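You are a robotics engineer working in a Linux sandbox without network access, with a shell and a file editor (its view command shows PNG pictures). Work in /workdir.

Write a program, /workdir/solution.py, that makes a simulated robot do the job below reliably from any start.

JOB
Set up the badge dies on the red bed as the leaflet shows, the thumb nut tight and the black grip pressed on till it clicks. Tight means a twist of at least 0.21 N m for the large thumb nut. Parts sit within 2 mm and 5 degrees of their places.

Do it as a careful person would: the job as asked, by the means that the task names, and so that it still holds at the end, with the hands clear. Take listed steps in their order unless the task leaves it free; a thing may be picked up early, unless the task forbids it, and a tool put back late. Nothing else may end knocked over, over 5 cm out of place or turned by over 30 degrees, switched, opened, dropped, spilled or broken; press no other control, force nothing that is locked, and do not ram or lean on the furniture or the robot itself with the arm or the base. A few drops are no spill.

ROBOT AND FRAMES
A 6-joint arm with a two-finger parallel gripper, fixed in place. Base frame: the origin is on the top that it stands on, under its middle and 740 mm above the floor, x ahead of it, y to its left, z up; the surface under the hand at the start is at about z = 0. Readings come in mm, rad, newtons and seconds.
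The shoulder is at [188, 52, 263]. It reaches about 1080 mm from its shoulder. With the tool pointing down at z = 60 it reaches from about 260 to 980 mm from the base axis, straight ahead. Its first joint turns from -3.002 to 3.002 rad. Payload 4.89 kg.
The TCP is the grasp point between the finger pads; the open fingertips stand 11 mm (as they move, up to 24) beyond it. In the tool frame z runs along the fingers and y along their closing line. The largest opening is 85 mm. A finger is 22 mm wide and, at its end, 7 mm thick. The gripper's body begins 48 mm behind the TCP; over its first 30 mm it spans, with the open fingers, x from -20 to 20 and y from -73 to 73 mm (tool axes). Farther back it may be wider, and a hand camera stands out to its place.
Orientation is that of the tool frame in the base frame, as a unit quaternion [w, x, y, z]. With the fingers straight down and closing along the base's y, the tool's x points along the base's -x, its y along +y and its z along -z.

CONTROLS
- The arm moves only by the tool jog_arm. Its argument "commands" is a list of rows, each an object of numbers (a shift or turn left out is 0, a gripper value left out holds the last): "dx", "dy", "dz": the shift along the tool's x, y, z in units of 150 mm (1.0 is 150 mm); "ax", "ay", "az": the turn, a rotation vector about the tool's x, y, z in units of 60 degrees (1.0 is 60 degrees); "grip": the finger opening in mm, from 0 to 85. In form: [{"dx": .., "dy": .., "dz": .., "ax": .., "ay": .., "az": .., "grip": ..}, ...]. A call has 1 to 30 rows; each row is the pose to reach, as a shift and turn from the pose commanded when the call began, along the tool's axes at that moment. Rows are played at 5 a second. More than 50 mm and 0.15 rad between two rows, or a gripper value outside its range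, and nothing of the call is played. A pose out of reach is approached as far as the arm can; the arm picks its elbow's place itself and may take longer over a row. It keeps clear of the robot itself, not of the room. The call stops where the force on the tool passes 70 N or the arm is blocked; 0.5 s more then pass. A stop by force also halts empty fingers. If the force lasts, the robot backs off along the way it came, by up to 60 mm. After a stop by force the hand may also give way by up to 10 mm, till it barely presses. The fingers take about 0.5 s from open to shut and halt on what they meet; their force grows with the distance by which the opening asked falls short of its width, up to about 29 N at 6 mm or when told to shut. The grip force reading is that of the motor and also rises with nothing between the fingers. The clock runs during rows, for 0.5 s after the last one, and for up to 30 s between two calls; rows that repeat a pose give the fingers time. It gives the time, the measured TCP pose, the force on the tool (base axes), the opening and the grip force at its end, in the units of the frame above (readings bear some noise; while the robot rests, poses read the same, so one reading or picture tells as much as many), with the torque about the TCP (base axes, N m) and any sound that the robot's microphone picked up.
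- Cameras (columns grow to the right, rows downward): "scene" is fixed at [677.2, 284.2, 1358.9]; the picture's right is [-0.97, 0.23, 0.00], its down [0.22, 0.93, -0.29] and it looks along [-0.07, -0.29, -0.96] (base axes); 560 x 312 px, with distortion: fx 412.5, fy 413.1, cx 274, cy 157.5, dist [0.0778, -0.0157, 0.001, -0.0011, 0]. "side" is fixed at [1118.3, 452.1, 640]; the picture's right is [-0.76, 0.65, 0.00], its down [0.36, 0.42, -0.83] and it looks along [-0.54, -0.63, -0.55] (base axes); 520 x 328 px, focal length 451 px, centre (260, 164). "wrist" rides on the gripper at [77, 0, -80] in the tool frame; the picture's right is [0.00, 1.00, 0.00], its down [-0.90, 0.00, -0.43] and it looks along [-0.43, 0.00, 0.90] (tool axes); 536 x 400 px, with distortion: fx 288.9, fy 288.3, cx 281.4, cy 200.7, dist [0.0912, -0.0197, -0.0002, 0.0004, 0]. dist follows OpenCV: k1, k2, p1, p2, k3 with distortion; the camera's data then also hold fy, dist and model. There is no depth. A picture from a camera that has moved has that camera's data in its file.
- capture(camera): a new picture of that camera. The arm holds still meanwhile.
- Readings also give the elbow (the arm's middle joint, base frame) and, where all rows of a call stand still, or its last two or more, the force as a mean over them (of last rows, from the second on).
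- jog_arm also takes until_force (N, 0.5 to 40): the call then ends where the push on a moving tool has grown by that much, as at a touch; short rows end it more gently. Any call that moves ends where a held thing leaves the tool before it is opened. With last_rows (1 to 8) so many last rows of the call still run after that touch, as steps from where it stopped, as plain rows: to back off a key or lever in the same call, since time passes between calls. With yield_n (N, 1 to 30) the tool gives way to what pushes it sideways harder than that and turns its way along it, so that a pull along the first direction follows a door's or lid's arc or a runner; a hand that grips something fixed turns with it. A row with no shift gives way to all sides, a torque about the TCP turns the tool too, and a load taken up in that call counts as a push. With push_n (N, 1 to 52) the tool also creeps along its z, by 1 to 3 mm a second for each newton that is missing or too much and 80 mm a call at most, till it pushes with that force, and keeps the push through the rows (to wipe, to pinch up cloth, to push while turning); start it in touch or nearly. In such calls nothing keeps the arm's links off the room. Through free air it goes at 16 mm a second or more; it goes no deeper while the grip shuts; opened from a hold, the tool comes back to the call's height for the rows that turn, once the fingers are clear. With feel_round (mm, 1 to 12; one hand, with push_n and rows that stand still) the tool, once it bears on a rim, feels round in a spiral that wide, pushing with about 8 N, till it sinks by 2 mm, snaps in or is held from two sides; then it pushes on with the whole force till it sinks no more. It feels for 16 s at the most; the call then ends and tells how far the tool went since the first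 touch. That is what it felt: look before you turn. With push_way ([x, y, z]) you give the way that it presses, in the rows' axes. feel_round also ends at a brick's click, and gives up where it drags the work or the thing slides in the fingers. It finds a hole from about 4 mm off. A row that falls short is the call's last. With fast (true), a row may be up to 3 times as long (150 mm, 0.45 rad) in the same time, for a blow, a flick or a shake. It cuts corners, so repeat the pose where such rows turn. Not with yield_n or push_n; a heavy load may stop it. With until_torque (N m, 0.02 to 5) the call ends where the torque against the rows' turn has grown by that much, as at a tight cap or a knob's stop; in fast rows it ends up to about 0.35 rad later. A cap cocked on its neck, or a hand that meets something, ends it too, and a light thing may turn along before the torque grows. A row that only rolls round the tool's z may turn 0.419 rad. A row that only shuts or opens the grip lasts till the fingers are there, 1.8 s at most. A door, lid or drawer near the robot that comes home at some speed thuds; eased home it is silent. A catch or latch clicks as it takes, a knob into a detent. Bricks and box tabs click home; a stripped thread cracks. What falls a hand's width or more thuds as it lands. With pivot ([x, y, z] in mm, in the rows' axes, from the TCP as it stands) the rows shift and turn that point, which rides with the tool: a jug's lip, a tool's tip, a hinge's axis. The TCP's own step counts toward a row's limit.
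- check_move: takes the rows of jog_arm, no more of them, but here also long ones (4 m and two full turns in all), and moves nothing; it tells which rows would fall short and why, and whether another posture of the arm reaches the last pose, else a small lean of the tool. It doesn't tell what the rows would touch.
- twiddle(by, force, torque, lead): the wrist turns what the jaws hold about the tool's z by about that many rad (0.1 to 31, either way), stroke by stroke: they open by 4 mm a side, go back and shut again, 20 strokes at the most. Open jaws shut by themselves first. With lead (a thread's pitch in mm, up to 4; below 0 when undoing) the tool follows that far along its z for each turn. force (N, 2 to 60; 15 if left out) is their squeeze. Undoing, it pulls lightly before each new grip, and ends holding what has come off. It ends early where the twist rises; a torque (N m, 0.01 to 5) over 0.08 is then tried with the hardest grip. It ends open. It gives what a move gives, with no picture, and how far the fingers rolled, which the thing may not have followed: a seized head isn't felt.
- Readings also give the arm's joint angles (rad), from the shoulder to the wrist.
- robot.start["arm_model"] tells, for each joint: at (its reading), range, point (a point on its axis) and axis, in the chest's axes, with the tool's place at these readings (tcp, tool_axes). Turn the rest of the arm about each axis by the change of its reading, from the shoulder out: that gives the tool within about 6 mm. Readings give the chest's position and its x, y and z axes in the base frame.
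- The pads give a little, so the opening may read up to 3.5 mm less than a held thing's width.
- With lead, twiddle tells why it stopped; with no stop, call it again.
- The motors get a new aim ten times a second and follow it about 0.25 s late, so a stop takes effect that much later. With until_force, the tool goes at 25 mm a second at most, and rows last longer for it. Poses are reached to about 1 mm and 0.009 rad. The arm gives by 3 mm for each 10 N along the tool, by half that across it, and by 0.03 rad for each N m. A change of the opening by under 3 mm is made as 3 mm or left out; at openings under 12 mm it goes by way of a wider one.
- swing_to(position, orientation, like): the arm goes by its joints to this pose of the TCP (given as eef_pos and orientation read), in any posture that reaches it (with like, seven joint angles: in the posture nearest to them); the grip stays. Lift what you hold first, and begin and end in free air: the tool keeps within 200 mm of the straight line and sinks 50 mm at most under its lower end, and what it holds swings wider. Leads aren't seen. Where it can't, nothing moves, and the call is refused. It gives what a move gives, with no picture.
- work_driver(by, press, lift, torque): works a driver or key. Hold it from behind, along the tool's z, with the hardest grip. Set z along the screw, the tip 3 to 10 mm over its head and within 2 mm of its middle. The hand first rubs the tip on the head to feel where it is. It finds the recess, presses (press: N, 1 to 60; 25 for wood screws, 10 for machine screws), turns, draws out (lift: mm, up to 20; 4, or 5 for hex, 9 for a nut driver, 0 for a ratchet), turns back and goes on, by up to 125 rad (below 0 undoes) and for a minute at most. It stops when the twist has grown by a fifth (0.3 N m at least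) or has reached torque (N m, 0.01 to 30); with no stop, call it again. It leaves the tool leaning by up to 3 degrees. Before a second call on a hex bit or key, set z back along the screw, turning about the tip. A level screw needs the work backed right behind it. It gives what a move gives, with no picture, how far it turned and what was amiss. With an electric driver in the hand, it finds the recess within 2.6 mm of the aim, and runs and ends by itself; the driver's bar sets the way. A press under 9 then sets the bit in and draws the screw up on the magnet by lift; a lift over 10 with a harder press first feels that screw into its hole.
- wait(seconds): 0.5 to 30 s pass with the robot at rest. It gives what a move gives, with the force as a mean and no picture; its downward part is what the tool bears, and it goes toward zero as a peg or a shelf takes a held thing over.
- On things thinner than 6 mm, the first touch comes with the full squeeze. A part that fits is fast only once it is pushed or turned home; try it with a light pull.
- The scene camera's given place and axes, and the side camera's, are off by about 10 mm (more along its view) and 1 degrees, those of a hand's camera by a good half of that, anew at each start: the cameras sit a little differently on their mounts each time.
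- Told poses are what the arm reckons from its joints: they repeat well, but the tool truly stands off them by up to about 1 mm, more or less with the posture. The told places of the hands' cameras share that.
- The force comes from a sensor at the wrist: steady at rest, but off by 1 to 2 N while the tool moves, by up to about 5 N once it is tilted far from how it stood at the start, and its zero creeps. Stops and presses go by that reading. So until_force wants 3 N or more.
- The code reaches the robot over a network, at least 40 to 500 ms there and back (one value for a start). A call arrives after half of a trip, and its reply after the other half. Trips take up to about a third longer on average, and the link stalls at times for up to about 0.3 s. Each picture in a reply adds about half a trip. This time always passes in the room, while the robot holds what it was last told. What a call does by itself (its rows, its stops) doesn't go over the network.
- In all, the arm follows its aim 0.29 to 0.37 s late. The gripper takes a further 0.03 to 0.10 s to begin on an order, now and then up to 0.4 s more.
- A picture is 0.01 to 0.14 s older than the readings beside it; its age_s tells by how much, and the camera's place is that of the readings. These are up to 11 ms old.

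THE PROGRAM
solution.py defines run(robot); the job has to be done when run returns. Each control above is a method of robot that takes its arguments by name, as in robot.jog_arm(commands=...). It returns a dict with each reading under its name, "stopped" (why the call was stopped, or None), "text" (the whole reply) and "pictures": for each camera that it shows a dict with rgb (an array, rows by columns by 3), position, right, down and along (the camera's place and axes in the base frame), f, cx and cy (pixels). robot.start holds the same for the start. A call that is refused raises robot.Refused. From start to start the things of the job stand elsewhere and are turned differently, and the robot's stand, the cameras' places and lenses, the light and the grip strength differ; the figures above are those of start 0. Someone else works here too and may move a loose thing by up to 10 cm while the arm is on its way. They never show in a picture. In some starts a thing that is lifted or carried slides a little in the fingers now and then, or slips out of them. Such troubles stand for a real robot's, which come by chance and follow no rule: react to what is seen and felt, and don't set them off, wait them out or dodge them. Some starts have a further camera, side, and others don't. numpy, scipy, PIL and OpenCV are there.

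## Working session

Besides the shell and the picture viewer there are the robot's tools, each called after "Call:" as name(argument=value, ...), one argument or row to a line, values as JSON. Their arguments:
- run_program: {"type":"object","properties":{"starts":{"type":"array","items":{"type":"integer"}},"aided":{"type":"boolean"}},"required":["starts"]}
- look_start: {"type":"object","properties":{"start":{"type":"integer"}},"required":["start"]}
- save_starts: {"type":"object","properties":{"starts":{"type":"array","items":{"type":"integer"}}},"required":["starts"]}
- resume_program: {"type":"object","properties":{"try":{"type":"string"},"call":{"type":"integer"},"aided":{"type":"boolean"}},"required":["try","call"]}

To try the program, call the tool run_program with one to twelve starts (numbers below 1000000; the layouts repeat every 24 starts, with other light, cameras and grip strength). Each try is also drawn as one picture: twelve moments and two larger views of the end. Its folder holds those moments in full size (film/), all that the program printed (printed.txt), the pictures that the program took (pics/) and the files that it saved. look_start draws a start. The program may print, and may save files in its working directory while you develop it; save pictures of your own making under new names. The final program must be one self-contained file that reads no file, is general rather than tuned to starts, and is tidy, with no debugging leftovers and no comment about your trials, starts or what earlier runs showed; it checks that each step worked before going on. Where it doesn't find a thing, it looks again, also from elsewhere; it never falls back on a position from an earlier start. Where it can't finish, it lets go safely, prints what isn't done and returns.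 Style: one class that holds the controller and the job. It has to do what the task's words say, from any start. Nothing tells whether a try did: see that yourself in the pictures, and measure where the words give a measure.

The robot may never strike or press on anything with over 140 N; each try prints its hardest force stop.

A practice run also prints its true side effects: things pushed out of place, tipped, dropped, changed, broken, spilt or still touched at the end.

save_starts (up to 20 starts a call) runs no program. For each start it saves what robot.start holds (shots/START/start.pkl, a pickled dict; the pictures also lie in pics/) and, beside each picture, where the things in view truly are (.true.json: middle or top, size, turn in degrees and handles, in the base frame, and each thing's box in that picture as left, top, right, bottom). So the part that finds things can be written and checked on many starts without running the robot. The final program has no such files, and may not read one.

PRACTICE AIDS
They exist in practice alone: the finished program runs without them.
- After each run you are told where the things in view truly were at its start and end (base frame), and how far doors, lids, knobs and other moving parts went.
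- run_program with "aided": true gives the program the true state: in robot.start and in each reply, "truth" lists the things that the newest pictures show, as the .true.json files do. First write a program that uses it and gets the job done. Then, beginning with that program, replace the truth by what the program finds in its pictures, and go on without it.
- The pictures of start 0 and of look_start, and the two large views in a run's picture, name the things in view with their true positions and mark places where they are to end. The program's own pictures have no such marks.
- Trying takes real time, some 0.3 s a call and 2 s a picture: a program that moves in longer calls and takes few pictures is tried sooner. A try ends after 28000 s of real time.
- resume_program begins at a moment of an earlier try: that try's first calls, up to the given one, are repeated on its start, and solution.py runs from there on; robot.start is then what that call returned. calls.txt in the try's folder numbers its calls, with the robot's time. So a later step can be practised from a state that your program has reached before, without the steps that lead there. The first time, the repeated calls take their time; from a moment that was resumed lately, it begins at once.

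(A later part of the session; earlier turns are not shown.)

```bash
cd /workdir/dev && wc -l p*.py && cat p5_job.py
```

```text
  113 p1_head.py
  205 p2_geom.py
  491 p3_view.py
  418 p4_motion.py
  614 p5_job.py
 1841 total

    # Finding the loose parts

    def without_furniture(self, view):
        """A copy of a view in which the leaflet and the robot's stand are masked."""
        view = Record(**{**vars(view), "clear": view.clear.copy()})
        mask_solid(view, leaflet_points(self.leaflet))
        mask_solid(view, lattice(*STAND_SIZE) + STAND_MIDDLE)
        return view

    def in_work_area(self, grid):
        """Which points of a grid lie about the bed, within reach and clear of the leaflet."""
        paper = distance_to_leaflet(self.leaflet, grid.reshape(-1, 3)).reshape(grid.shape[:2])
        return ((abs(to_local(self.bed_middle(), grid)[..., :2]) < WORK_AREA).all(2) & (paper > 0)
                & (np.linalg.norm((grid - self.shoulder)[..., :2], axis=2) < REACH))

    def take_stock(self, views):
        """Notes where the views show loose parts that stand upright; returns those parts."""
        wanted = [part for part in PARTS if part.name not in {**self.fitted, **self.fallen}]
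        bed, assembly = self.bed_block(), self.assembly()
        candidates = []
        for view in map(self.without_furniture, views):
            mask_solid(view, to_world(assembly.pose, lattice(*2 * assembly.half, assembly.top)))
            grid = ground_in_view(view)
            allowed = (distance_across(bed, grid) > 0) & self.in_work_area(grid)
            for part in wanted:
                candidates += (plate_candidates(view, grid, allowed) if part is PLATE
                               else round_candidates(view, part, grid, allowed))
        seen = [(part, pose) for _, part, pose in without_overlaps(candidates, 0.4)
                if distance_across(bed, body_of(part, pose)).min() > -3]
        self.loose.update({part.name: pose for part, pose in seen})
        log('   stock', [p.name for p, _ in seen])  #D
        return [part for part, _ in seen]

    def sweep(self, first):
        """Yields pictures from high up: of a first spot, then of ever more of the table."""
        near = [self.high_over(first, turn, 300) for turn in (0, 2)]
        wide = [self.high_over(to_world(self.bed_middle(), [along, across, 0]), turn)
                for across, turn in ((0, 1), (170, -1), (-170, -1)) for along in (0, -330, 330)]
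        return self.tour(near + wide)

    def search(self, part):
        """Looks for an upright part that isn't where it was; tells whether it was found."""
        last = self.loose.pop(part.name, self.bed)
        if any(part in self.take_stock([view]) for view in self.sweep(last.place)):
            return True
        self.fallen[part.name] = last
        return False

    def views_around(self, part, place, turn):
        """Pictures of a place from three sides and, last, from above."""
        spot, height = level(place, 20), 290 if part is PLATE else 200
        home = self.toward_base(spot) + turn
        stations = [(spot, height, slant, self.all_yaws(home + side))
                    for side, slant in ((-2.1, 0.5), (0, 0.5), (2.1, 0.5), (1.0, 0.1))]
        return list(map(self.without_furniture, self.tour(stations)))

    def sightings(self, part):
        """Yields rough poses in which a fallen part may lie, each with pictures of that place."""
        last, others, tried = self.fallen[part.name].place, self.known_parts(part), []
        if part is FLAT_DIE and distance_across(self.assembly(), last) < 10:
            # On the plate, whose colour it has, only its edges give it away.
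            views, propped = self.views_around(part, last, 0), frame(level(last, part.seat + 4))
            if views:
                _, pose = best_shift(views[-1], part, propped, level_shifts(30))
                yield reoriented(part, pose, rotation([0, 0.25, 0])), views
        for view in map(self.without_furniture, self.sweep(last)):
            grid = grid_around(view.target, 270, 3)
            allowed = self.in_work_area(grid)
            for place in tried[1:]:
                allowed &= np.linalg.norm(grid - place, axis=2) > 30
            evidence = [evidence_of(view, part, others)]
            score, middle = spot_fallen([view], evidence, part, grid, allowed)
            log('   fallen spot', round(score, 2), middle.place.round(), truth(part))  #D
            if score < 0.2:
                continue
            tried.append(level(middle.place))
            views = [view] + self.views_around(part, middle.place, len(tried))
            evidence = [evidence_of(view, part, others) for view in views]
            grid = grid_around(tried[-1], 180, 3)
            allowed = np.linalg.norm(grid - tried[-1], axis=2) < 45
            score, middle = spot_fallen(views, evidence, part, grid, allowed)
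            if score > 0.15:
                yield fit_fallen(views, evidence, part, middle), views

    def could_rest(self, part, pose):
        """Whether there is something under a pose for the part to lie on."""
        body = body_of(part, pose)
        tops = [obstacle.top for obstacle in self.obstacles(part)
                if distance_across(obstacle, body).min() < 5]
        return -4 < body[:, 2].min() < max(tops, default=0) + 4

    def find_fallen(self, part):
        """The pose of a part that may lie any way round, on the table or on the bed."""
        for rough, views in self.sightings(part):
            log('   fallen fit', middle_of(part, rough).round(1), round(np.degrees(lean_of(rough))), truth(part))  #D
            pose, share = fit_any_way_round(views, part, rough)
            if share > 0.5 and self.could_rest(part, pose):
                self.take_stock(views)
                return pose
        raise RuntimeError(f"the {part.name} was not found")

    # Picking up and setting down

    def pose_cost(self, pose, gap, obstacles):
        """How little a pose low over the table is liked, for what the hand and arm come near."""
        clear = self.clearance(pose, gap, obstacles)
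        room = min(self.room(raised(pose, rise), gap) for rise in (0, 70))
        repeats = sum(apart(pose.place, other.place) < 12
                      and abs(np.sin(pose.yaw - other.yaw)) < 0.3 for other in self.blocked)
        return (max(0, 12 - clear) / 4 + 8 * max(0, 3 - clear)
                + max(0, 30 - room) / 10 + 2 * max(0, 10 - room)
                + 3 * max(0, abs(self.posture(pose).roll) - 2.4) + AWKWARD * repeats)

    def grasp_at(self, part, pose, yaw, tilt):
        """The tool pose that has an upright part between the ends of the pads."""
        tip = fingertip(part.width)
        pinch = level(pose.place, part.hang - tip + 5 * np.cos(tilt) + 11 * abs(np.sin(tilt)))
        return self.facing(pinch - (tip - 5) * tool_pose(UP, yaw, tilt).axes[:, 2], yaw, tilt)

    def can_face(self, yaw):
        """Whether the last joint's range lets the hand stand at a yaw over the bed."""
        over_bed = self.facing(level(self.bed_middle().place, ASSEMBLY_TOP), yaw)
        return abs(self.posture(over_bed).roll) < ROLL_LIMIT

    def plan_grasp(self, part, pose, liked, tilts=GRASP_TILTS):
        """The best grasp of an upright part, straight down if it can be: (cost, pose, opening)."""
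        obstacles, options = self.obstacles(part), []
        yaws = (heading(pose) + np.array([0, np.pi]) if part is PLATE
                else liked + np.radians(np.arange(0, 360, 15)))
        for tilt in tilts:
            for yaw in yaws:
                grasp = self.grasp_at(part, pose, yaw, tilt)
                cost = REGRASP * (tilt != 0) + 10 * abs(tilt) + 0.4 * abs(wrapped(yaw - liked))
                if part is PLATE and not self.can_face(yaw + heading(self.bed) - heading(pose)):
                    cost += 2 * REGRASP
                options += [(cost + extra + self.pose_cost(grasp, part.width + spare, obstacles),
                             grasp, part.width + spare) for spare, extra in ((15, 0), (8, 1))]
            if min(map(FIRST, options)) < REGRASP:
                break
        return min(options, key=FIRST)

    def look_from_above(self, part, place, yaw, attempt):
        """A picture of a part from above, from another side and more aslant at each attempt."""
        height, slant = (215, 0.38) if part is PLATE else (165, 0.2 if part is GRIP else 0.05)
        return self.look_at(place, place[2] + height, max(slant, 0.3 * (attempt > 0)),
                            self.all_yaws(yaw + 0.7 * (-1) ** attempt * attempt))

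    def hover_over(self, part):
        """Brings the open hand over a loose part: (its pose, the grasp), or None if it's fallen."""
        for attempt in range(5):
            if part.name not in self.loose and not self.search(part):
                return None
            rough = self.loose[part.name]
            _, grasp, _ = self.plan_grasp(part, rough, self.work_yaw)
            above = self.look_from_above(part, rough.place, grasp.yaw, attempt)
            if part not in self.take_stock([above]):
                if not self.search(part):
                    return None
                continue
            pose = self.loose[part.name]
            if apart(pose.place, rough.place) > 30:
                continue
            cost, grasp, opening = self.plan_grasp(part, pose, grasp.yaw)
            log('   grasp', round(cost, 1), 'tilt', grasp.tilt, 'opening', opening)  #D
            if cost >= AWKWARD and self.make_room(part, pose):
                continue
            if cost >= UNSAFE:
                raise RuntimeError(f"the {part.name} cannot be reached safely")
            self.travel(raised(grasp, HOVER), grip=opening)
            close = self.look()
            if part is not PLATE:
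                pose = frame(pose.place, turned(grasp.yaw))
            _, still_there = refind(close, part, pose, 3)
            pose, share = fit_part([above, close], part, pose, SLIDE_AND_RISE)
            log('   hover share', round(still_there, 2), round(share, 2), pose.place.round(1), truth(part))  #D
            if stands_on_its_head([above, close], part, pose, share):
                log('   INVERTED')  #D
                break
            if min(still_there, share) > 0.5:
                self.loose[part.name] = on_table(pose)
                yaw = grasp.yaw + wrapped(2 * (heading(pose) - grasp.yaw)) / 2
                return pose, self.grasp_at(part, pose, yaw, grasp.tilt)
        self.fallen[part.name] = self.loose.pop(part.name, self.bed)
        return None

    def make_room(self, part, pose):
        """Gets a part clear of what crowds it; tells whether there was such a thing."""
        body = body_of(part, pose)
        by_the_bed = distance_across(self.bed_block(), body).min() < 20
        if part is PLATE and by_the_bed and lean_of(pose) < 0.7:
            self.draw_plate_clear(pose)
            return True
        gaps = [(distance_across(footprint(other, place), body).min(), other)
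                for other, place in self.known_parts(part)
                if other.name in self.loose and other.name not in self.moved_aside]
        gap, other = min(gaps, key=FIRST, default=(np.inf, None))
        if gap > 25:
            return False
        log('   MAKE ROOM', other.name, round(gap))  #D
        self.moved_aside |= {part.name, other.name}
        if self.pick_up(other):
            self.set_down()
        return True

    def draw_plate_clear(self, pose):
        """Takes the plate by its middle peg and draws it away from the bed."""
        peg = to_world(pose, level(PEG_TIPS[1], PLATE_TOP + 2 + fingertip(10)))
        axis = pose.axes[:, 2]
        grasps = [self.facing(peg, yaw, np.arctan2(axis @ turned(yaw)[:, 0], axis[2]))
                  for yaw in heading(pose) + np.array([0.5, -0.5]) * np.pi]
        grasp = max(grasps, key=lambda grasp: self.room(grasp, 26))
        along = np.clip(to_local(self.bed_middle(), pose.place)[0], -70, 70)
        away = unit(level(pose.place - to_world(self.bed_middle(), [along, 0, 0])))
        log('   DRAW CLEAR', round(grasp.tilt, 2), away.round(2))  #D
        self.travel(raised(grasp, HOVER), grip=26)
        if self.close_on(grasp, yielding=True):
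            self.move(shifted(self.pose, 35 * away), step=5, until_force=20)
            log('   drawn', self.gap, self.reply['stopped'])  #D
            self.let_go(ASSEMBLY_TOP)

    def close_on(self, grasp, yielding=False):
        """Lowers the open hand from above a grasp and shuts it; False if it met something first."""
        self.move(level_with(grasp, self.pose))
        if self.move(grasp, step=8, until_force=12):
            log('   MET', (self.tool.place - grasp.place).round(1), self.reply['contact_force'])  #D
            self.blocked.append(grasp)
            self.move(raised(self.pose, HOVER))
            return False
        self.settle(grasp)
        self.squeeze(yielding)
        return True

    def pick_up(self, part):
        """Takes an upright part and notes how it sits in the fingers; tells whether that worked."""
        found = self.hover_over(part)
        if found is None:
            return False
        (pose, grasp), opening = found, self.gap
        if not self.close_on(grasp):
            return False
        centred = pose.place - to_local(self.tool, pose.place)[1] * self.tool.axes[:, 1]
        pose, share = fit_part([self.look()], part, frame(centred, pose.axes), SLIDE)
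        log('   gripped', self.gap, round(share, 2), to_local(self.tool, pose.place).round(2))  #D
        if abs(self.gap - part.width) < 2.5 and share > 0.4:
            self.held = Record(part=part, seat=relative(self.tool, on_table(pose)),
                               seen=relative(self.tool, pose))
            del self.loose[part.name]
            return True
        if self.gap > EMPTY:
            self.fallen[part.name] = self.loose.pop(part.name)
        self.set_grip(opening)
        self.move(raised(self.pose, HOVER))
        return False

    def pose_for(self, place, yaw):
        """The tool pose that stands the held part on a place, as upright as the hand allows."""
        attitude = Rotation.from_matrix(turned(yaw) @ self.held.seat.axes.T @ FINGERS_DOWN)
        if self.held.part is PLATE:
            yaw, tilt, bank = attitude.as_euler("ZYX")
        else:
            yaw, bank, tilt = attitude.as_euler("ZXY")
        angles = yaw, np.clip(tilt, *TILT_LIMITS), np.clip(bank, *BANK_LIMITS)
        foot = absolute(tool_pose(np.zeros(3), *angles), self.held.seat)
        lowest = body_of(self.held.part, foot)[:, 2].min()
        return self.facing(place - level(foot.place, lowest), *angles)

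    def let_go(self, height):
        """Opens the fingers and draws them back till they are clear of a height."""
        self.set_grip(min(self.gap + 14, WIDE_OPEN))
        self.held = None
        rise = height + self.depth_under(self.pose, self.gap) - self.pose.place[2]
        self.move(raised(self.pose, max(rise, 5)), step=15)

    def free_spots(self, part):
< truncated lines 283-325 >
...f min(map(FIRST, options)) < (2 if tried < 12 else REGRASP):
                break
        _, pose, stand = min(options, key=FIRST)
        self.travel(shifted(pose, UP * CARRY_HEIGHT))
        self.move(shifted(pose, -UP * 12), step=4, until_force=6)
        log('   set down', round(_, 1), stand.place.round(), round(pose.tilt, 2), round(pose.bank, 2), round(self.tool.place[2] - pose.place[2], 1))  #D
        if self.held.seen is None:
            self.fallen[part.name] = stand
        else:
            self.loose[part.name] = stand
        self.let_go(CARRY_HEIGHT + 20)

    # Parts that have fallen

    def holds_on_round_part(self, part, pose):
        """Yields ways to take a leaning part across its lean, so that a tilt can right it."""
        lean = lean_of(pose)
        if 0.2 < lean < 2.85:
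            azimuth = np.arctan2(pose.axes[1, 2], pose.axes[0, 2])
            sides = [(azimuth + turn + skew, lean if turn else -lean, skew)
                     for turn in (0, np.pi) for skew in (0, -0.2, 0.2, -0.4, 0.4)]
        else:
            sides = [(yaw, 0.0 if lean < 1 else 3.0, 0.0) for yaw in self.all_yaws(self.work_yaw)]
        for (yaw, needed, skew), tilt in itertools.product(sides, np.linspace(*TILT_LIMITS, 14)):
            lean_left = abs(tilt + needed - np.clip(tilt + needed, *TILT_LIMITS))
            avoidable = max(0, lean_left - 0.15) - max(0, abs(needed) - 1.65)
            yield Record(pinch=tool_pose(middle_of(part, pose), yaw, tilt), width=2 * part.radius,
                         axes=turned(yaw) @ rotation([0, -needed, 0]),
                         cost=8 * abs(skew) + abs(tilt) + 20 * avoidable)

    def holds_on_plate(self, pose):
        """Yields ways to take a leaning plate: by its long edges, or high up by its faces."""
        for turn, quarters in itertools.product((0, np.pi), (0, 1, -1, 2)):
            axes = pose.axes @ turned(turn) @ rotation([quarters * np.pi / 2, 0, 0])
            yaw, tilt, square = Rotation.from_matrix(axes).as_euler("ZYX")
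            width, up = (PLATE_TOP + 10, 11) if quarters % 2 else (PLATE_WIDTH, 0)
            banks = [bank for bank in np.linspace(*BANK_LIMITS, 9) if abs(bank - square) < 0.65]
            for bank, along in itertools.product(banks, (0, 12, -12, 22, -22)):
                place = middle_of(PLATE, pose) + axes @ [along, 0, up]
                yield Record(pinch=tool_pose(place, yaw, tilt, bank), width=width,
                             axes=rotation((bank - square) * axes[:, 0]) @ pose.axes,
                             cost=4 * quarters ** 2 + 10 * abs(bank - square) + abs(along) / 8)

    def plan_rescue(self, part, pose):
        """The best grasp of a leaning part: (cost, pose, opening, the part's pose once held)."""
        obstacles, options = self.obstacles(part), []
        holds = self.holds_on_plate(pose) if part is PLATE else self.holds_on_round_part(part, pose)
        for hold, (depth, spare) in itertools.product(holds, RESCUE_BITES):
            pinch, opening = hold.pinch, hold.width + spare
            lowest = pinch.place[2] - abs(pinch.axes[2]) @ [11, opening / 2 + 7, depth]
            lift = max(0, 2 - lowest)
            place = to_world(pinch, UP * (depth - fingertip(hold.width))) + UP * lift
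            grasp = self.facing(place, *angles_of(pinch))
            cost = (hold.cost + (9 - depth + lift) / 2 + (14 - spare) / 6
                    + self.pose_cost(grasp, opening, obstacles))
            options.append((cost, grasp, opening, reoriented(part, pose, hold.axes)))
        return min(options, key=FIRST)

    def rescue(self, part):
        """Finds a fallen part, and turns it toward upright on a free spot if it doesn't stand."""
        self.set_grip(WIDE_OPEN)
        pose = self.find_fallen(part)
        self.fallen[part.name] = frame(level(middle_of(part, pose)), turned(heading(pose)))
        log('   found', middle_of(part, pose).round(1), round(np.degrees(lean_of(pose))), truth(part))  #D
        if lean_of(pose) < (0.05 if part is PLATE else 0.2) and abs(pose.place[2]) < 4:
            self.loose[part.name] = self.fallen.pop(part.name)
            return
        cost, grasp, opening, held = self.plan_rescue(part, pose)
        log('   rescue', round(cost, 1), round(grasp.tilt, 2), round(grasp.bank, 2), opening, grasp.place.round())  #D
        if cost >= AWKWARD and self.make_room(part, pose):
            return
        if cost >= UNSAFE:
            raise RuntimeError(f"the {part.name} fell where the fingers cannot take it")
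        top = max(body_of(part, pose)[:, 2].max(), CARRY_HEIGHT) + 8
        rise = top + self.depth_under(grasp, opening) - grasp.place[2]
        self.travel(raised(grasp, rise), grip=opening)
        if not self.close_on(grasp, yielding=True):
            return
        log('   rescue grip', self.gap, (self.tool.place - grasp.place).round(1))  #D
        self.held = Record(part=part, seat=relative(grasp, held), seen=None)
        if self.gap < EMPTY or self.move(shifted(self.pose, UP * 25), step=5, until_force=20):
            log('   empty or stuck', self.gap, self.reply['contact_force'])  #D
            self.let_go(top)
        else:
            self.set_down()

    # Fitting

    def target(self, part):
        """Where a part's foot is to sit."""
        if part in (PLATE, COLLAR, NUT):
            place = to_world(self.bed, [part.station - NUT.station, 0, 0])
        else:
            place = to_world(self.fitted[PLATE.name], [part.station, 0, 0])
        axes = self.bed.axes if part is PLATE else turned(self.work_yaw)
        return frame(level(place, part.seat), axes)

    def carry_near(self, part):
        """Carries the held part low over the table to beside its station, where there is room."""
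        target = self.target(part)
        home = self.pose_for(level(target.place, CARRY_HEIGHT), heading(target))
        start, end = to_local(self.bed, [self.pose.place, home.place])
        side = np.copysign(part.radius + 60, start[1])
        corner = to_world(self.bed, [np.clip(start[0], -160, 185), side, 0])
        beside = [tool_pose(to_world(self.bed, [end[0], across, end[2]]), home.yaw, home.tilt)
                  for across in (side, -side)]
        self.travel(max(beside, key=lambda pose: min(self.room(pose, self.gap), 5)),
                    liked=[corner] if abs(start[1]) < abs(side) else [])

    def check_hold(self):
        """Whether the held part still sits in the fingers as it did when it was taken."""
        before = absolute(self.tool, self.held.seen)
        pose, share = refind(self.look(), self.held.part, before, 14)
        log('   hold', self.gap, round(apart(pose.place, before.place), 1), round(share, 2), truth(self.held.part), true_offset(self.held.part, absolute(self.tool, self.held.seat)))  #D
        return share > 0.35 and apart(pose.place, before.place) < 2

    def above_seat(self, part):
        """How far the held part's foot is over its seat."""
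        return to_world(self.tool, self.held.seat.place)[2] - part.seat

    def lower(self, part):
        """Lowers the held part onto its place; tells whether it got there."""
        target = self.target(part)
        home = self.pose_for(target.place, heading(target))
        if not self.can_face(home.yaw):
            return False
        self.carry_near(part)
        if not self.check_hold():
            return False
        over = shifted(home, UP * (part.entry + 7 - part.seat))
        self.move(level_with(between(self.pose, over, 0.25), over), step=16)
        self.move(over, step=16)
        if part is NUT:
            return self.start_thread(shifted(over, next(self.stud_search)))
        self.settle(over)
        self.clicked = False
        self.move(shifted(home, -UP * 5), step=4, until_force=8)
        log('   touch', round(self.above_seat(part), 1), self.reply['contact_force'], (self.tool.place - home.place).round(1))  #D
        if self.above_seat(part) > 2.5:
            self.push(10, feel_round=4)
        return abs(self.above_seat(part)) <= 2.5

    def start_thread(self, over):
        """Sets the nut on the stud; tells whether a light pull shows that the thread has caught."""
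        self.settle(over)
        self.move(shifted(over, -UP * 16), step=2, until_force=6)
        log('   stud', self.tool.place, round(self.above_seat(NUT), 1), self.reply['contact_force'])  #D
        on_the_tip = abs(self.above_seat(NUT) - (NUT.entry - NUT.seat)) < 4
        return on_the_tip and self.move(over, step=1.5, until_force=6)

    def twiddle(self, direction, torque):
        """Turns the nut down the stud (1) or up it (-1); returns why that stopped, if it did."""
        self.note(self.robot.twiddle(by=31 * direction, force=15, torque=torque,
                                     lead=NUT_PITCH * direction))
        self.adopt_measured_pose()
        log('   twiddle', self.reply['stopped'], self.gap, self.tool.place)  #D
        return self.reply["stopped"]

    def tighten(self):
        """Runs the nut down the stud; tells whether the twist rose to the torque."""
        for _ in range(4):
            stop = self.twiddle(1, NUT_TORQUE)
            if stop:
                return "twist" in stop
        return False

    def take_off_nut(self, grasp):
        """Undoes a nut that hasn't gone down right, and puts it aside."""
        self.travel(raised(grasp, HOVER), grip=NUT.width + 15)
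        if self.close_on(grasp):
            for _ in range(3):
                self.twiddle(-1, 2 * NUT_TORQUE)
                if self.gap < NUT.width + 2.5:
                    foot = frame(self.tool.place - UP * NUT.hang)
                    self.held = Record(part=NUT, seat=relative(self.tool, foot), seen=None)
                    self.set_down()
                    return
        raise RuntimeError("the thumb nut is stuck on the stud, but not tight")

    def press_home(self):
        """Presses the grip till it clicks: as it is held, then harder with the shut fingers."""
        for force in (20, 32):
            if not self.clicked:
                self.push(force)
        self.let_go(ASSEMBLY_TOP + 8)
        if not self.clicked:
            self.set_grip(0)
            top = self.target(GRIP).place + UP * (GRIP.height + fingertip(0))
            self.settle(level_with(tool_pose(top, self.pose.yaw), self.pose))
            self.move(tool_pose(top - 4 * UP, self.pose.yaw), step=3, until_force=8)
            for force in (42, 52):
                if not self.clicked:
                    self.push(force)
            self.move(shifted(self.pose, UP * 15))
        return self.clicked

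    def inspect(self, part):
        """Measures a part on the bed, from several places if need be; its pose if it is home."""
        target, freedom = self.target(part), SLIDE_AND_RISE if part is GRIP else ANY_WAY
        close = self.facing(level(target.place, ASSEMBLY_TOP + 26), self.work_yaw)
        self.travel(close, grip=WIDE_OPEN)
        views = [self.look()]
        for attempt in range(3):
            views.append(self.look_from_above(part, target.place, self.work_yaw, attempt))
            pose, share = fit_part(views, part, target, freedom)
            log('   inspect', part.name, round(share, 2), to_local(target, pose.place).round(2), np.degrees(lean_of(pose)).round(1), truth(part))  #D
            if (share > 0.42 and apart(pose.place, target.place) < 2
                    and abs(pose.place[2] - part.seat) < 2.5 and lean_of(pose) < 0.07):
                return frame(level(pose.place, part.seat), turned(heading(pose)))
        return None

    def put_in_place(self, part):
        """Fits the held part; tells whether it is home and fast."""
        if abs(self.pose.tilt) > 0.05 or not self.lower(part):
            self.set_down()
            return False
        fast = True
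        if part is NUT:
            fast = self.tighten()
        elif part is GRIP:
            fast = self.press_home()
        grasp = self.pose
        if self.held:
            self.let_go(ASSEMBLY_TOP + 15)
        pose = self.inspect(part)
        if fast and pose is not None:
            self.fitted[part.name] = pose
            return True
        if part is NUT and (fast or pose is not None):
            self.take_off_nut(grasp)
        elif part is GRIP and fast:
            raise RuntimeError("the black grip has clicked, but isn't seen in its place")
        else:
            self.fallen[part.name] = self.target(part)
        return False

    # The job

    def recover(self):
        """Gets the hand clear after a move was cut short, and notes a part that has slipped out."""
        if self.held:
            self.set_grip(0)
        if self.held and self.gap < EMPTY:
            self.fallen[self.held.part.name] = frame(level(self.tool.place))
            self.held = None
        self.move(shifted(self.pose, UP * 30))
        if self.held:
            self.set_down()

    def fit(self, part):
        """Does one step of the leaflet, starting it over where it went wrong."""
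        log(part.name)  #D
        troubled, self.moved_aside, self.blocked = False, set(), []
        for _ in range(ATTEMPTS):
            try:
                if troubled:
                    troubled = False
                    self.recover()
                if part.name in self.fallen:
                    self.rescue(part)
                elif self.pick_up(part) and self.put_in_place(part):
                    return
            except InterruptedError:
                log('   INTERRUPTED', __import__('sys').exc_info()[1])  #D
                troubled = True
        raise RuntimeError(f"the {part.name} could not be fitted")

    def give_up(self, reason):
        """Tells what is left undone, stands a held part down and takes the hand clear."""
        left = [part.name for part in PARTS if part.name not in self.fitted]
        print(f"Stopped: {reason}. Not done: {', '.join(left) or 'drawing the hand back'}.")
        with suppress(InterruptedError, self.robot.Refused):
            self.recover()
        with suppress(InterruptedError, self.robot.Refused):
            if self.held:
                height = self.held_body(self.pose)[:, 2].min()
                self.move(shifted(self.pose, -UP * height), step=4, until_force=6)
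        with suppress(InterruptedError, self.robot.Refused):
            self.let_go(ASSEMBLY_TOP + 15)

    def run(self):
        try:
            self.get_bearings()
            for part in PARTS:
                self.fit(part)
                if part is NUT:
                    # Tightening can turn the plate within the play of its holes.
                    self.fitted[PLATE.name] = self.inspect(PLATE) or self.fitted[PLATE.name]
            self.travel(shifted(self.pose, UP * 40))
            log('DONE')  #D
        except (RuntimeError, InterruptedError, self.robot.Refused) as reason:
            log('FAILED', reason)  #D
            self.give_up(reason)


def run(robot):
    BadgeDieSetter(robot).run()
```

```bash
cd /workdir && ls runs/059_start4026 runs/058_start4008; cat runs/059_start4026/printed.txt; cat runs/058_start4008/printed.txt
```

```text
runs/058_start4008:
calls.txt
film
film.png
pics
printed.txt
solution.py

runs/059_start4026:
calls.txt
film
film.png
pics
printed.txt
solution.py
Traceback (most recent call last):
  File "solution.py", line 1812, in run
    BadgeDieSetter(robot).run()
    ~~~~~~~~~~~~~~~~~~~~~~~~~^^
  File "solution.py", line 1802, in run
    self.fit(part)
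    ~~~~~~~~^^^^^^
  File "solution.py", line 1779, in fit
    elif self.pick_up(part) and self.put_in_place(part):
         ~~~~~~~~~~~~^^^^^^
  File "solution.py", line 1449, in pick_up
    found = self.hover_over(part)
  File "solution.py", line 1385, in hover_over
    if cost >= AWKWARD and self.make_room(part, pose):
                           ~~~~~~~~~~~~~~^^^^^^^^^^^^
  File "solution.py", line 1419, in make_room
    self.set_down()
    ~~~~~~~~~~~~~^^
  File "solution.py", line 1524, in set_down
    for tried, spot in enumerate(self.free_spots(part)):
                       ~~~~~~~~~^^^^^^^^^^^^^^^^^^^^^^^
  File "solution.py", line 1498, in free_spots
    cost = (np.linalg.norm(spots - level(self.target(part).place), axis=1)
                                         ~~~~~~~~~~~^^^^^^
  File "solution.py", line 1618, in target
    place = to_world(self.fitted[PLATE.name], [part.station, 0, 0])
                     ~~~~~~~~~~~^^^^^^^^^^^^
KeyError: 'plate'
Stopped: the black grip fell where the fingers cannot take it. Not done: black grip.
```

```bash
cd /workdir/dev && sed -n 280,328p p5_job.py; cat p1_head.py
```

```text
        line = np.linspace(-90, 90, 7) if part is PLATE else [0]
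        shape = [spots + along * self.bed.axes[:, 0] for along in line]
        clear = np.min([distance_across(obstacle, points) for points in shape
                        for obstacle in self.obstacles(part)], axis=0) - part.radius
        paper = np.min([distance_to_leaflet(self.leaflet, points) for points in shape], axis=0)
        reach = np.linalg.norm((spots - self.shoulder)[:, :2], axis=1)
        cost = (np.linalg.norm(spots - level(self.target(part).place), axis=1)
                + np.linalg.norm(spots - level(self.pose.place), axis=1)
                + 20 * np.maximum(0, 50 - clear) + 10 * np.maximum(0, 110 - paper)
                + 10 * np.maximum(0, abs(reach - 600) - 200) + 2000 * np.maximum(0, 0.8 - bare))
        for _ in range(50):
            spot = spots[cost.argmin()]
            yield spot
            cost[np.linalg.norm(spots - spot, axis=1) < 40] = np.inf

    def stands_at(self, part, spot):
        """Poses for a part on a spot, each with the cost of taking it straight down from there."""
        if part is not PLATE:
            again, _, _ = self.plan_grasp(part, frame(spot), self.work_yaw, [0])
            return [(again, frame(spot, turned(yaw))) for yaw in self.all_yaws(self.work_yaw)]
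        stands, obstacles = [], self.obstacles(part)
        for turn, skew in itertools.product((0, np.pi), (0, 0.45, -0.45)):
            stand = frame(spot, self.bed.axes @ turned(turn + skew))
            again, _, _ = self.plan_grasp(part, stand, self.work_yaw, [0])
            clear = min(distance_across(other, body_of(part, stand)).min() for other in obstacles)
            stands.append((again + 4 * abs(skew) + max(0, 20 - clear), stand))
        return stands

    def set_down(self):
        """Stands the held part on a free spot, from which it can be taken straight down."""
        part, options = self.held.part, []
        obstacles = self.obstacles(part)
        for tried, spot in enumerate(self.free_spots(part)):
            for again, stand in self.stands_at(part, spot):
                pose = self.pose_for(spot, heading(stand))
                cost = (again + REGRASP * (again > REGRASP) + 0.3 * abs(pose.yaw - self.pose.yaw)
                        + self.pose_cost(pose, self.gap + 14, obstacles))
                options.append((cost, pose, stand))
            if min(map(FIRST, options)) < (2 if tried < 12 else REGRASP):
                break
        _, pose, stand = min(options, key=FIRST)
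        self.travel(shifted(pose, UP * CARRY_HEIGHT))
        self.move(shifted(pose, -UP * 12), step=4, until_force=6)
        log('   set down', round(_, 1), stand.place.round(), round(pose.tilt, 2), round(pose.bank, 2), round(self.tool.place[2] - pose.place[2], 1))  #D
        if self.held.seen is None:
            self.fallen[part.name] = stand
        else:
            self.loose[part.name] = stand
        self.let_go(CARRY_HEIGHT + 20)
"""Sets up the badge dies on the red bed, step by step as the leaflet shows.

Lengths are in mm and angles in rad. The hand camera is calibrated on the bed's outline; each part
is found by its colour and outline, measured again in the fingers, fitted by feel and then checked.
"""
import itertools
from contextlib import suppress
from operator import itemgetter
from types import SimpleNamespace as Record

import cv2
import numpy as np
from scipy.optimize import least_squares
from scipy.spatial.transform import Rotation

UP = np.array([0.0, 0.0, 1.0])
FINGERS_DOWN = np.diag([1.0, -1.0, -1.0])
FIRST = itemgetter(0)

# The arm: link lengths, and the sideways offset of the wrist from the first joint.
UPPER_ARM, FOREARM, WRIST_LINK, HAND, WRIST_OFFSET = 425.0, 392.0, 100.0, 242.0, 134.0
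ELBOW_RADIUS, LINK_RADIUS = 70.0, 50.0
SPAN_LIMITS = (175.0, 800.0)
ROLL_LIMIT = 2.95
TURN_PER_ROW = 0.135
CAMERA_PLACE = np.array([77.0, 0.0, -80.0])
SURVEY_HEIGHT = 325.0
BACK_LEAN_LIMIT = 100.0
EMPTY, WIDE_OPEN = 6.0, 85.0  # openings of the fingers

# The robot's stand: the middle and size of its foot, and the place and radius of its post.
STAND_MIDDLE, STAND_SIZE = (25.0, -38.0, 0.0), (300.0, 355.0, 105.0)
POST_PLACE, POST_RADIUS = (-70.0, -175.0, 0.0), 30.0

# The bed. Its frame has the origin under the stud and x toward the grip's end.
BED_LENGTH, BED_WIDTH, BED_TOP, BED_FILLET, BED_MIDDLE = 224.0, 83.6, 16.0, 2.0, 12.2
STUD_TOP = np.array([0.0, 0.0, 45.5])
PIN_TOP = np.array([27.0, 12.0, 25.5])
ASSEMBLY_TOP = 55.0

# The leaflet: its width, how far back its top edge leans, its height and the depth of its stand.
LEAFLET_WIDTH, LEAFLET_LEAN, LEAFLET_HEIGHT, LEAFLET_DEPTH = 424.0, 134.0, 265.0, 195.0

# The plate, in its own frame: the origin under its middle, x toward the grip's end.
PLATE_LENGTH, PLATE_WIDTH, PLATE_TOP = 212.0, 46.0, 12.0
PLATE_HOLES = [(-14.0, 0.0, 4.3), (13.0, 12.0, 3.37)]
PEG_TIPS = [(-78.0, 0.0, 24.0), (50.0, 0.0, 24.0), (94.0, 0.0, 24.0)]

# The parts. Their shapes are given as circles (radius, height).
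#   width: the opening that holds it             hang: how far its foot is under the TCP when held
#   station: its place along the plate           seat: its foot's height when it is home
#   entry: its foot's height where it first meets its stud, peg or die
#   face: a flat patch of its colour (inner radius, outer radius, height)
#   body: its convex pieces                      hull: what makes up its outline
#   rims, under: its edges as seen from above and from below
PLATE = Record(name="plate", colour="grey", radius=23.0, height=24.0, width=46.1, hang=25.0,
               station=0.0, seat=16.0, entry=45.5, bore=0.0, reversible=False)
COLLAR = Record(name="nylon collar", colour="white", radius=11.0, height=11.0, width=21.7,
                hang=26.5, station=-14.0, seat=28.0, entry=45.5, face=(5.5, 10.5, 11.0), bore=4.4,
                reversible=True, body=[[(11.0, 0.0), (11.0, 11.0)]],
                rims=[(10.9, 11.0), (4.55, 11.0)], under=[(10.9, 0.0), (4.55, 0.0)],
                hull=[(10.9, 0.0), (10.9, 11.0)])
NUT = Record(name="thumb nut", colour="gold", radius=15.0, height=15.0, width=29.4, hang=27.0,
             station=-14.0, seat=39.0, entry=45.5, face=(5.0, 14.0, 15.0), bore=4.2,
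             reversible=False, body=[[(9.0, 0.0), (9.0, 3.0)], [(14.75, 3.0), (14.75, 15.0)]],
             rims=[(14.75, 15.0), (4.2, 15.0)], under=[(14.75, 3.0), (9.0, 0.0), (4.2, 0.0)],
             hull=[])
DIE = dict(radius=23.0, height=26.0, width=34.6, hang=36.0, seat=28.0, entry=40.0,
           face=(0.0, 21.0, 9.0), bore=0.0, reversible=False,
           body=[[(23.0, 0.0), (23.0, 6.0)], [(17.4, 6.0), (17.4, 24.0), (16.0, 26.0)]],
           rims=[(16.0, 26.0)], under=[(23.0, 0.0), (5.2, 0.0)])
FLAT_DIE = Record(name="flat die", colour="grey", station=-78.0,
                  hull=[(23.1, 5.8), (16.0, 26.0)], **DIE)
CUPPED_DIE = Record(name="cupped die", colour="gold", station=50.0,
                    hull=[(23.4, 2.7), (16.0, 26.0)], **DIE)
RING = dict(radius=24.0, height=16.0, width=47.5, hang=25.0, seat=34.0, entry=54.0,
            face=(18.5, 23.5, 16.0), bore=18.2, reversible=True,
            body=[[(23.8, 0.0), (23.8, 16.0)]], rims=[(23.6, 16.0), (18.2, 16.0)],
            under=[(23.6, 0.0), (18.2, 0.0)], hull=[])
BLUE_RING = Record(name="blue ring", colour="blue", station=-78.0, **RING)
GREEN_RING = Record(name="green ring", colour="green", station=50.0, **RING)
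GRIP = Record(name="black grip", colour="black", radius=11.0, height=26.0, width=21.8, hang=31.0,
              station=94.0, seat=28.0, entry=40.0, face=(0.0, 10.5, 13.0), bore=0.0,
              reversible=False, body=[[(10.7, 0.0), (9.6, 22.5), (6.5, 25.0), (2.0, 26.0)]],
              rims=[], under=[], hull=[(10.5, 1.0), (9.3, 23.4)])

# The leaflet's order of steps.
PARTS = [PLATE, COLLAR, NUT, FLAT_DIE, CUPPED_DIE, BLUE_RING, GREEN_RING, GRIP]

# For each colour, those that can pass for it in glare or shadow.
LOOKALIKES = {"gold": ["gold"], "grey": ["grey", "white", "blue"], "white": ["grey"],
              "black": ["grey", "blue", "green"], "blue": [], "green": []}

# How far a fit may move a part: shifts along and turns about the part's own axes.
SLIDE = (5, 5, 0, 0, 0, 0.05)
SLIDE_AND_RISE = (5, 5, 3, 0, 0, 0.05)
ANY_WAY = (5, 5, 5, 0.2, 0.2, 0.05)

# Where parts are sought: how far along and across from the bed, and how far from the shoulder.
WORK_AREA, REACH = (560.0, 380.0), 1000.0

TILT_LIMITS, BANK_LIMITS = (-1.0, 0.625), (-0.6, 0.6)
GRASP_TILTS = (0, -0.15, 0.15, -0.3, 0.3, -0.45, 0.45, -0.6, 0.6)
RESCUE_BITES = ((9, 14), (6, 14), (6, 8), (3, 8))  # depth past the middle, spare opening
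REGRASP, AWKWARD, UNSAFE = 6.0, 20.0, 70.0  # costs of a grasp
HOVER = 32.0
CARRY_HEIGHT = 36.0
NUT_TORQUE, NUT_PITCH = 0.3, 1.25  # N m; mm a turn
ATTEMPTS = 14

# The shifts from the stud's measured place at which the nut is tried, till it catches.
STUD_SEARCH = [(0, 0, 0), (1.5, 0, 0), (-1.5, 0, 0), (0, 1.5, 0), (0, -1.5, 0)]
```

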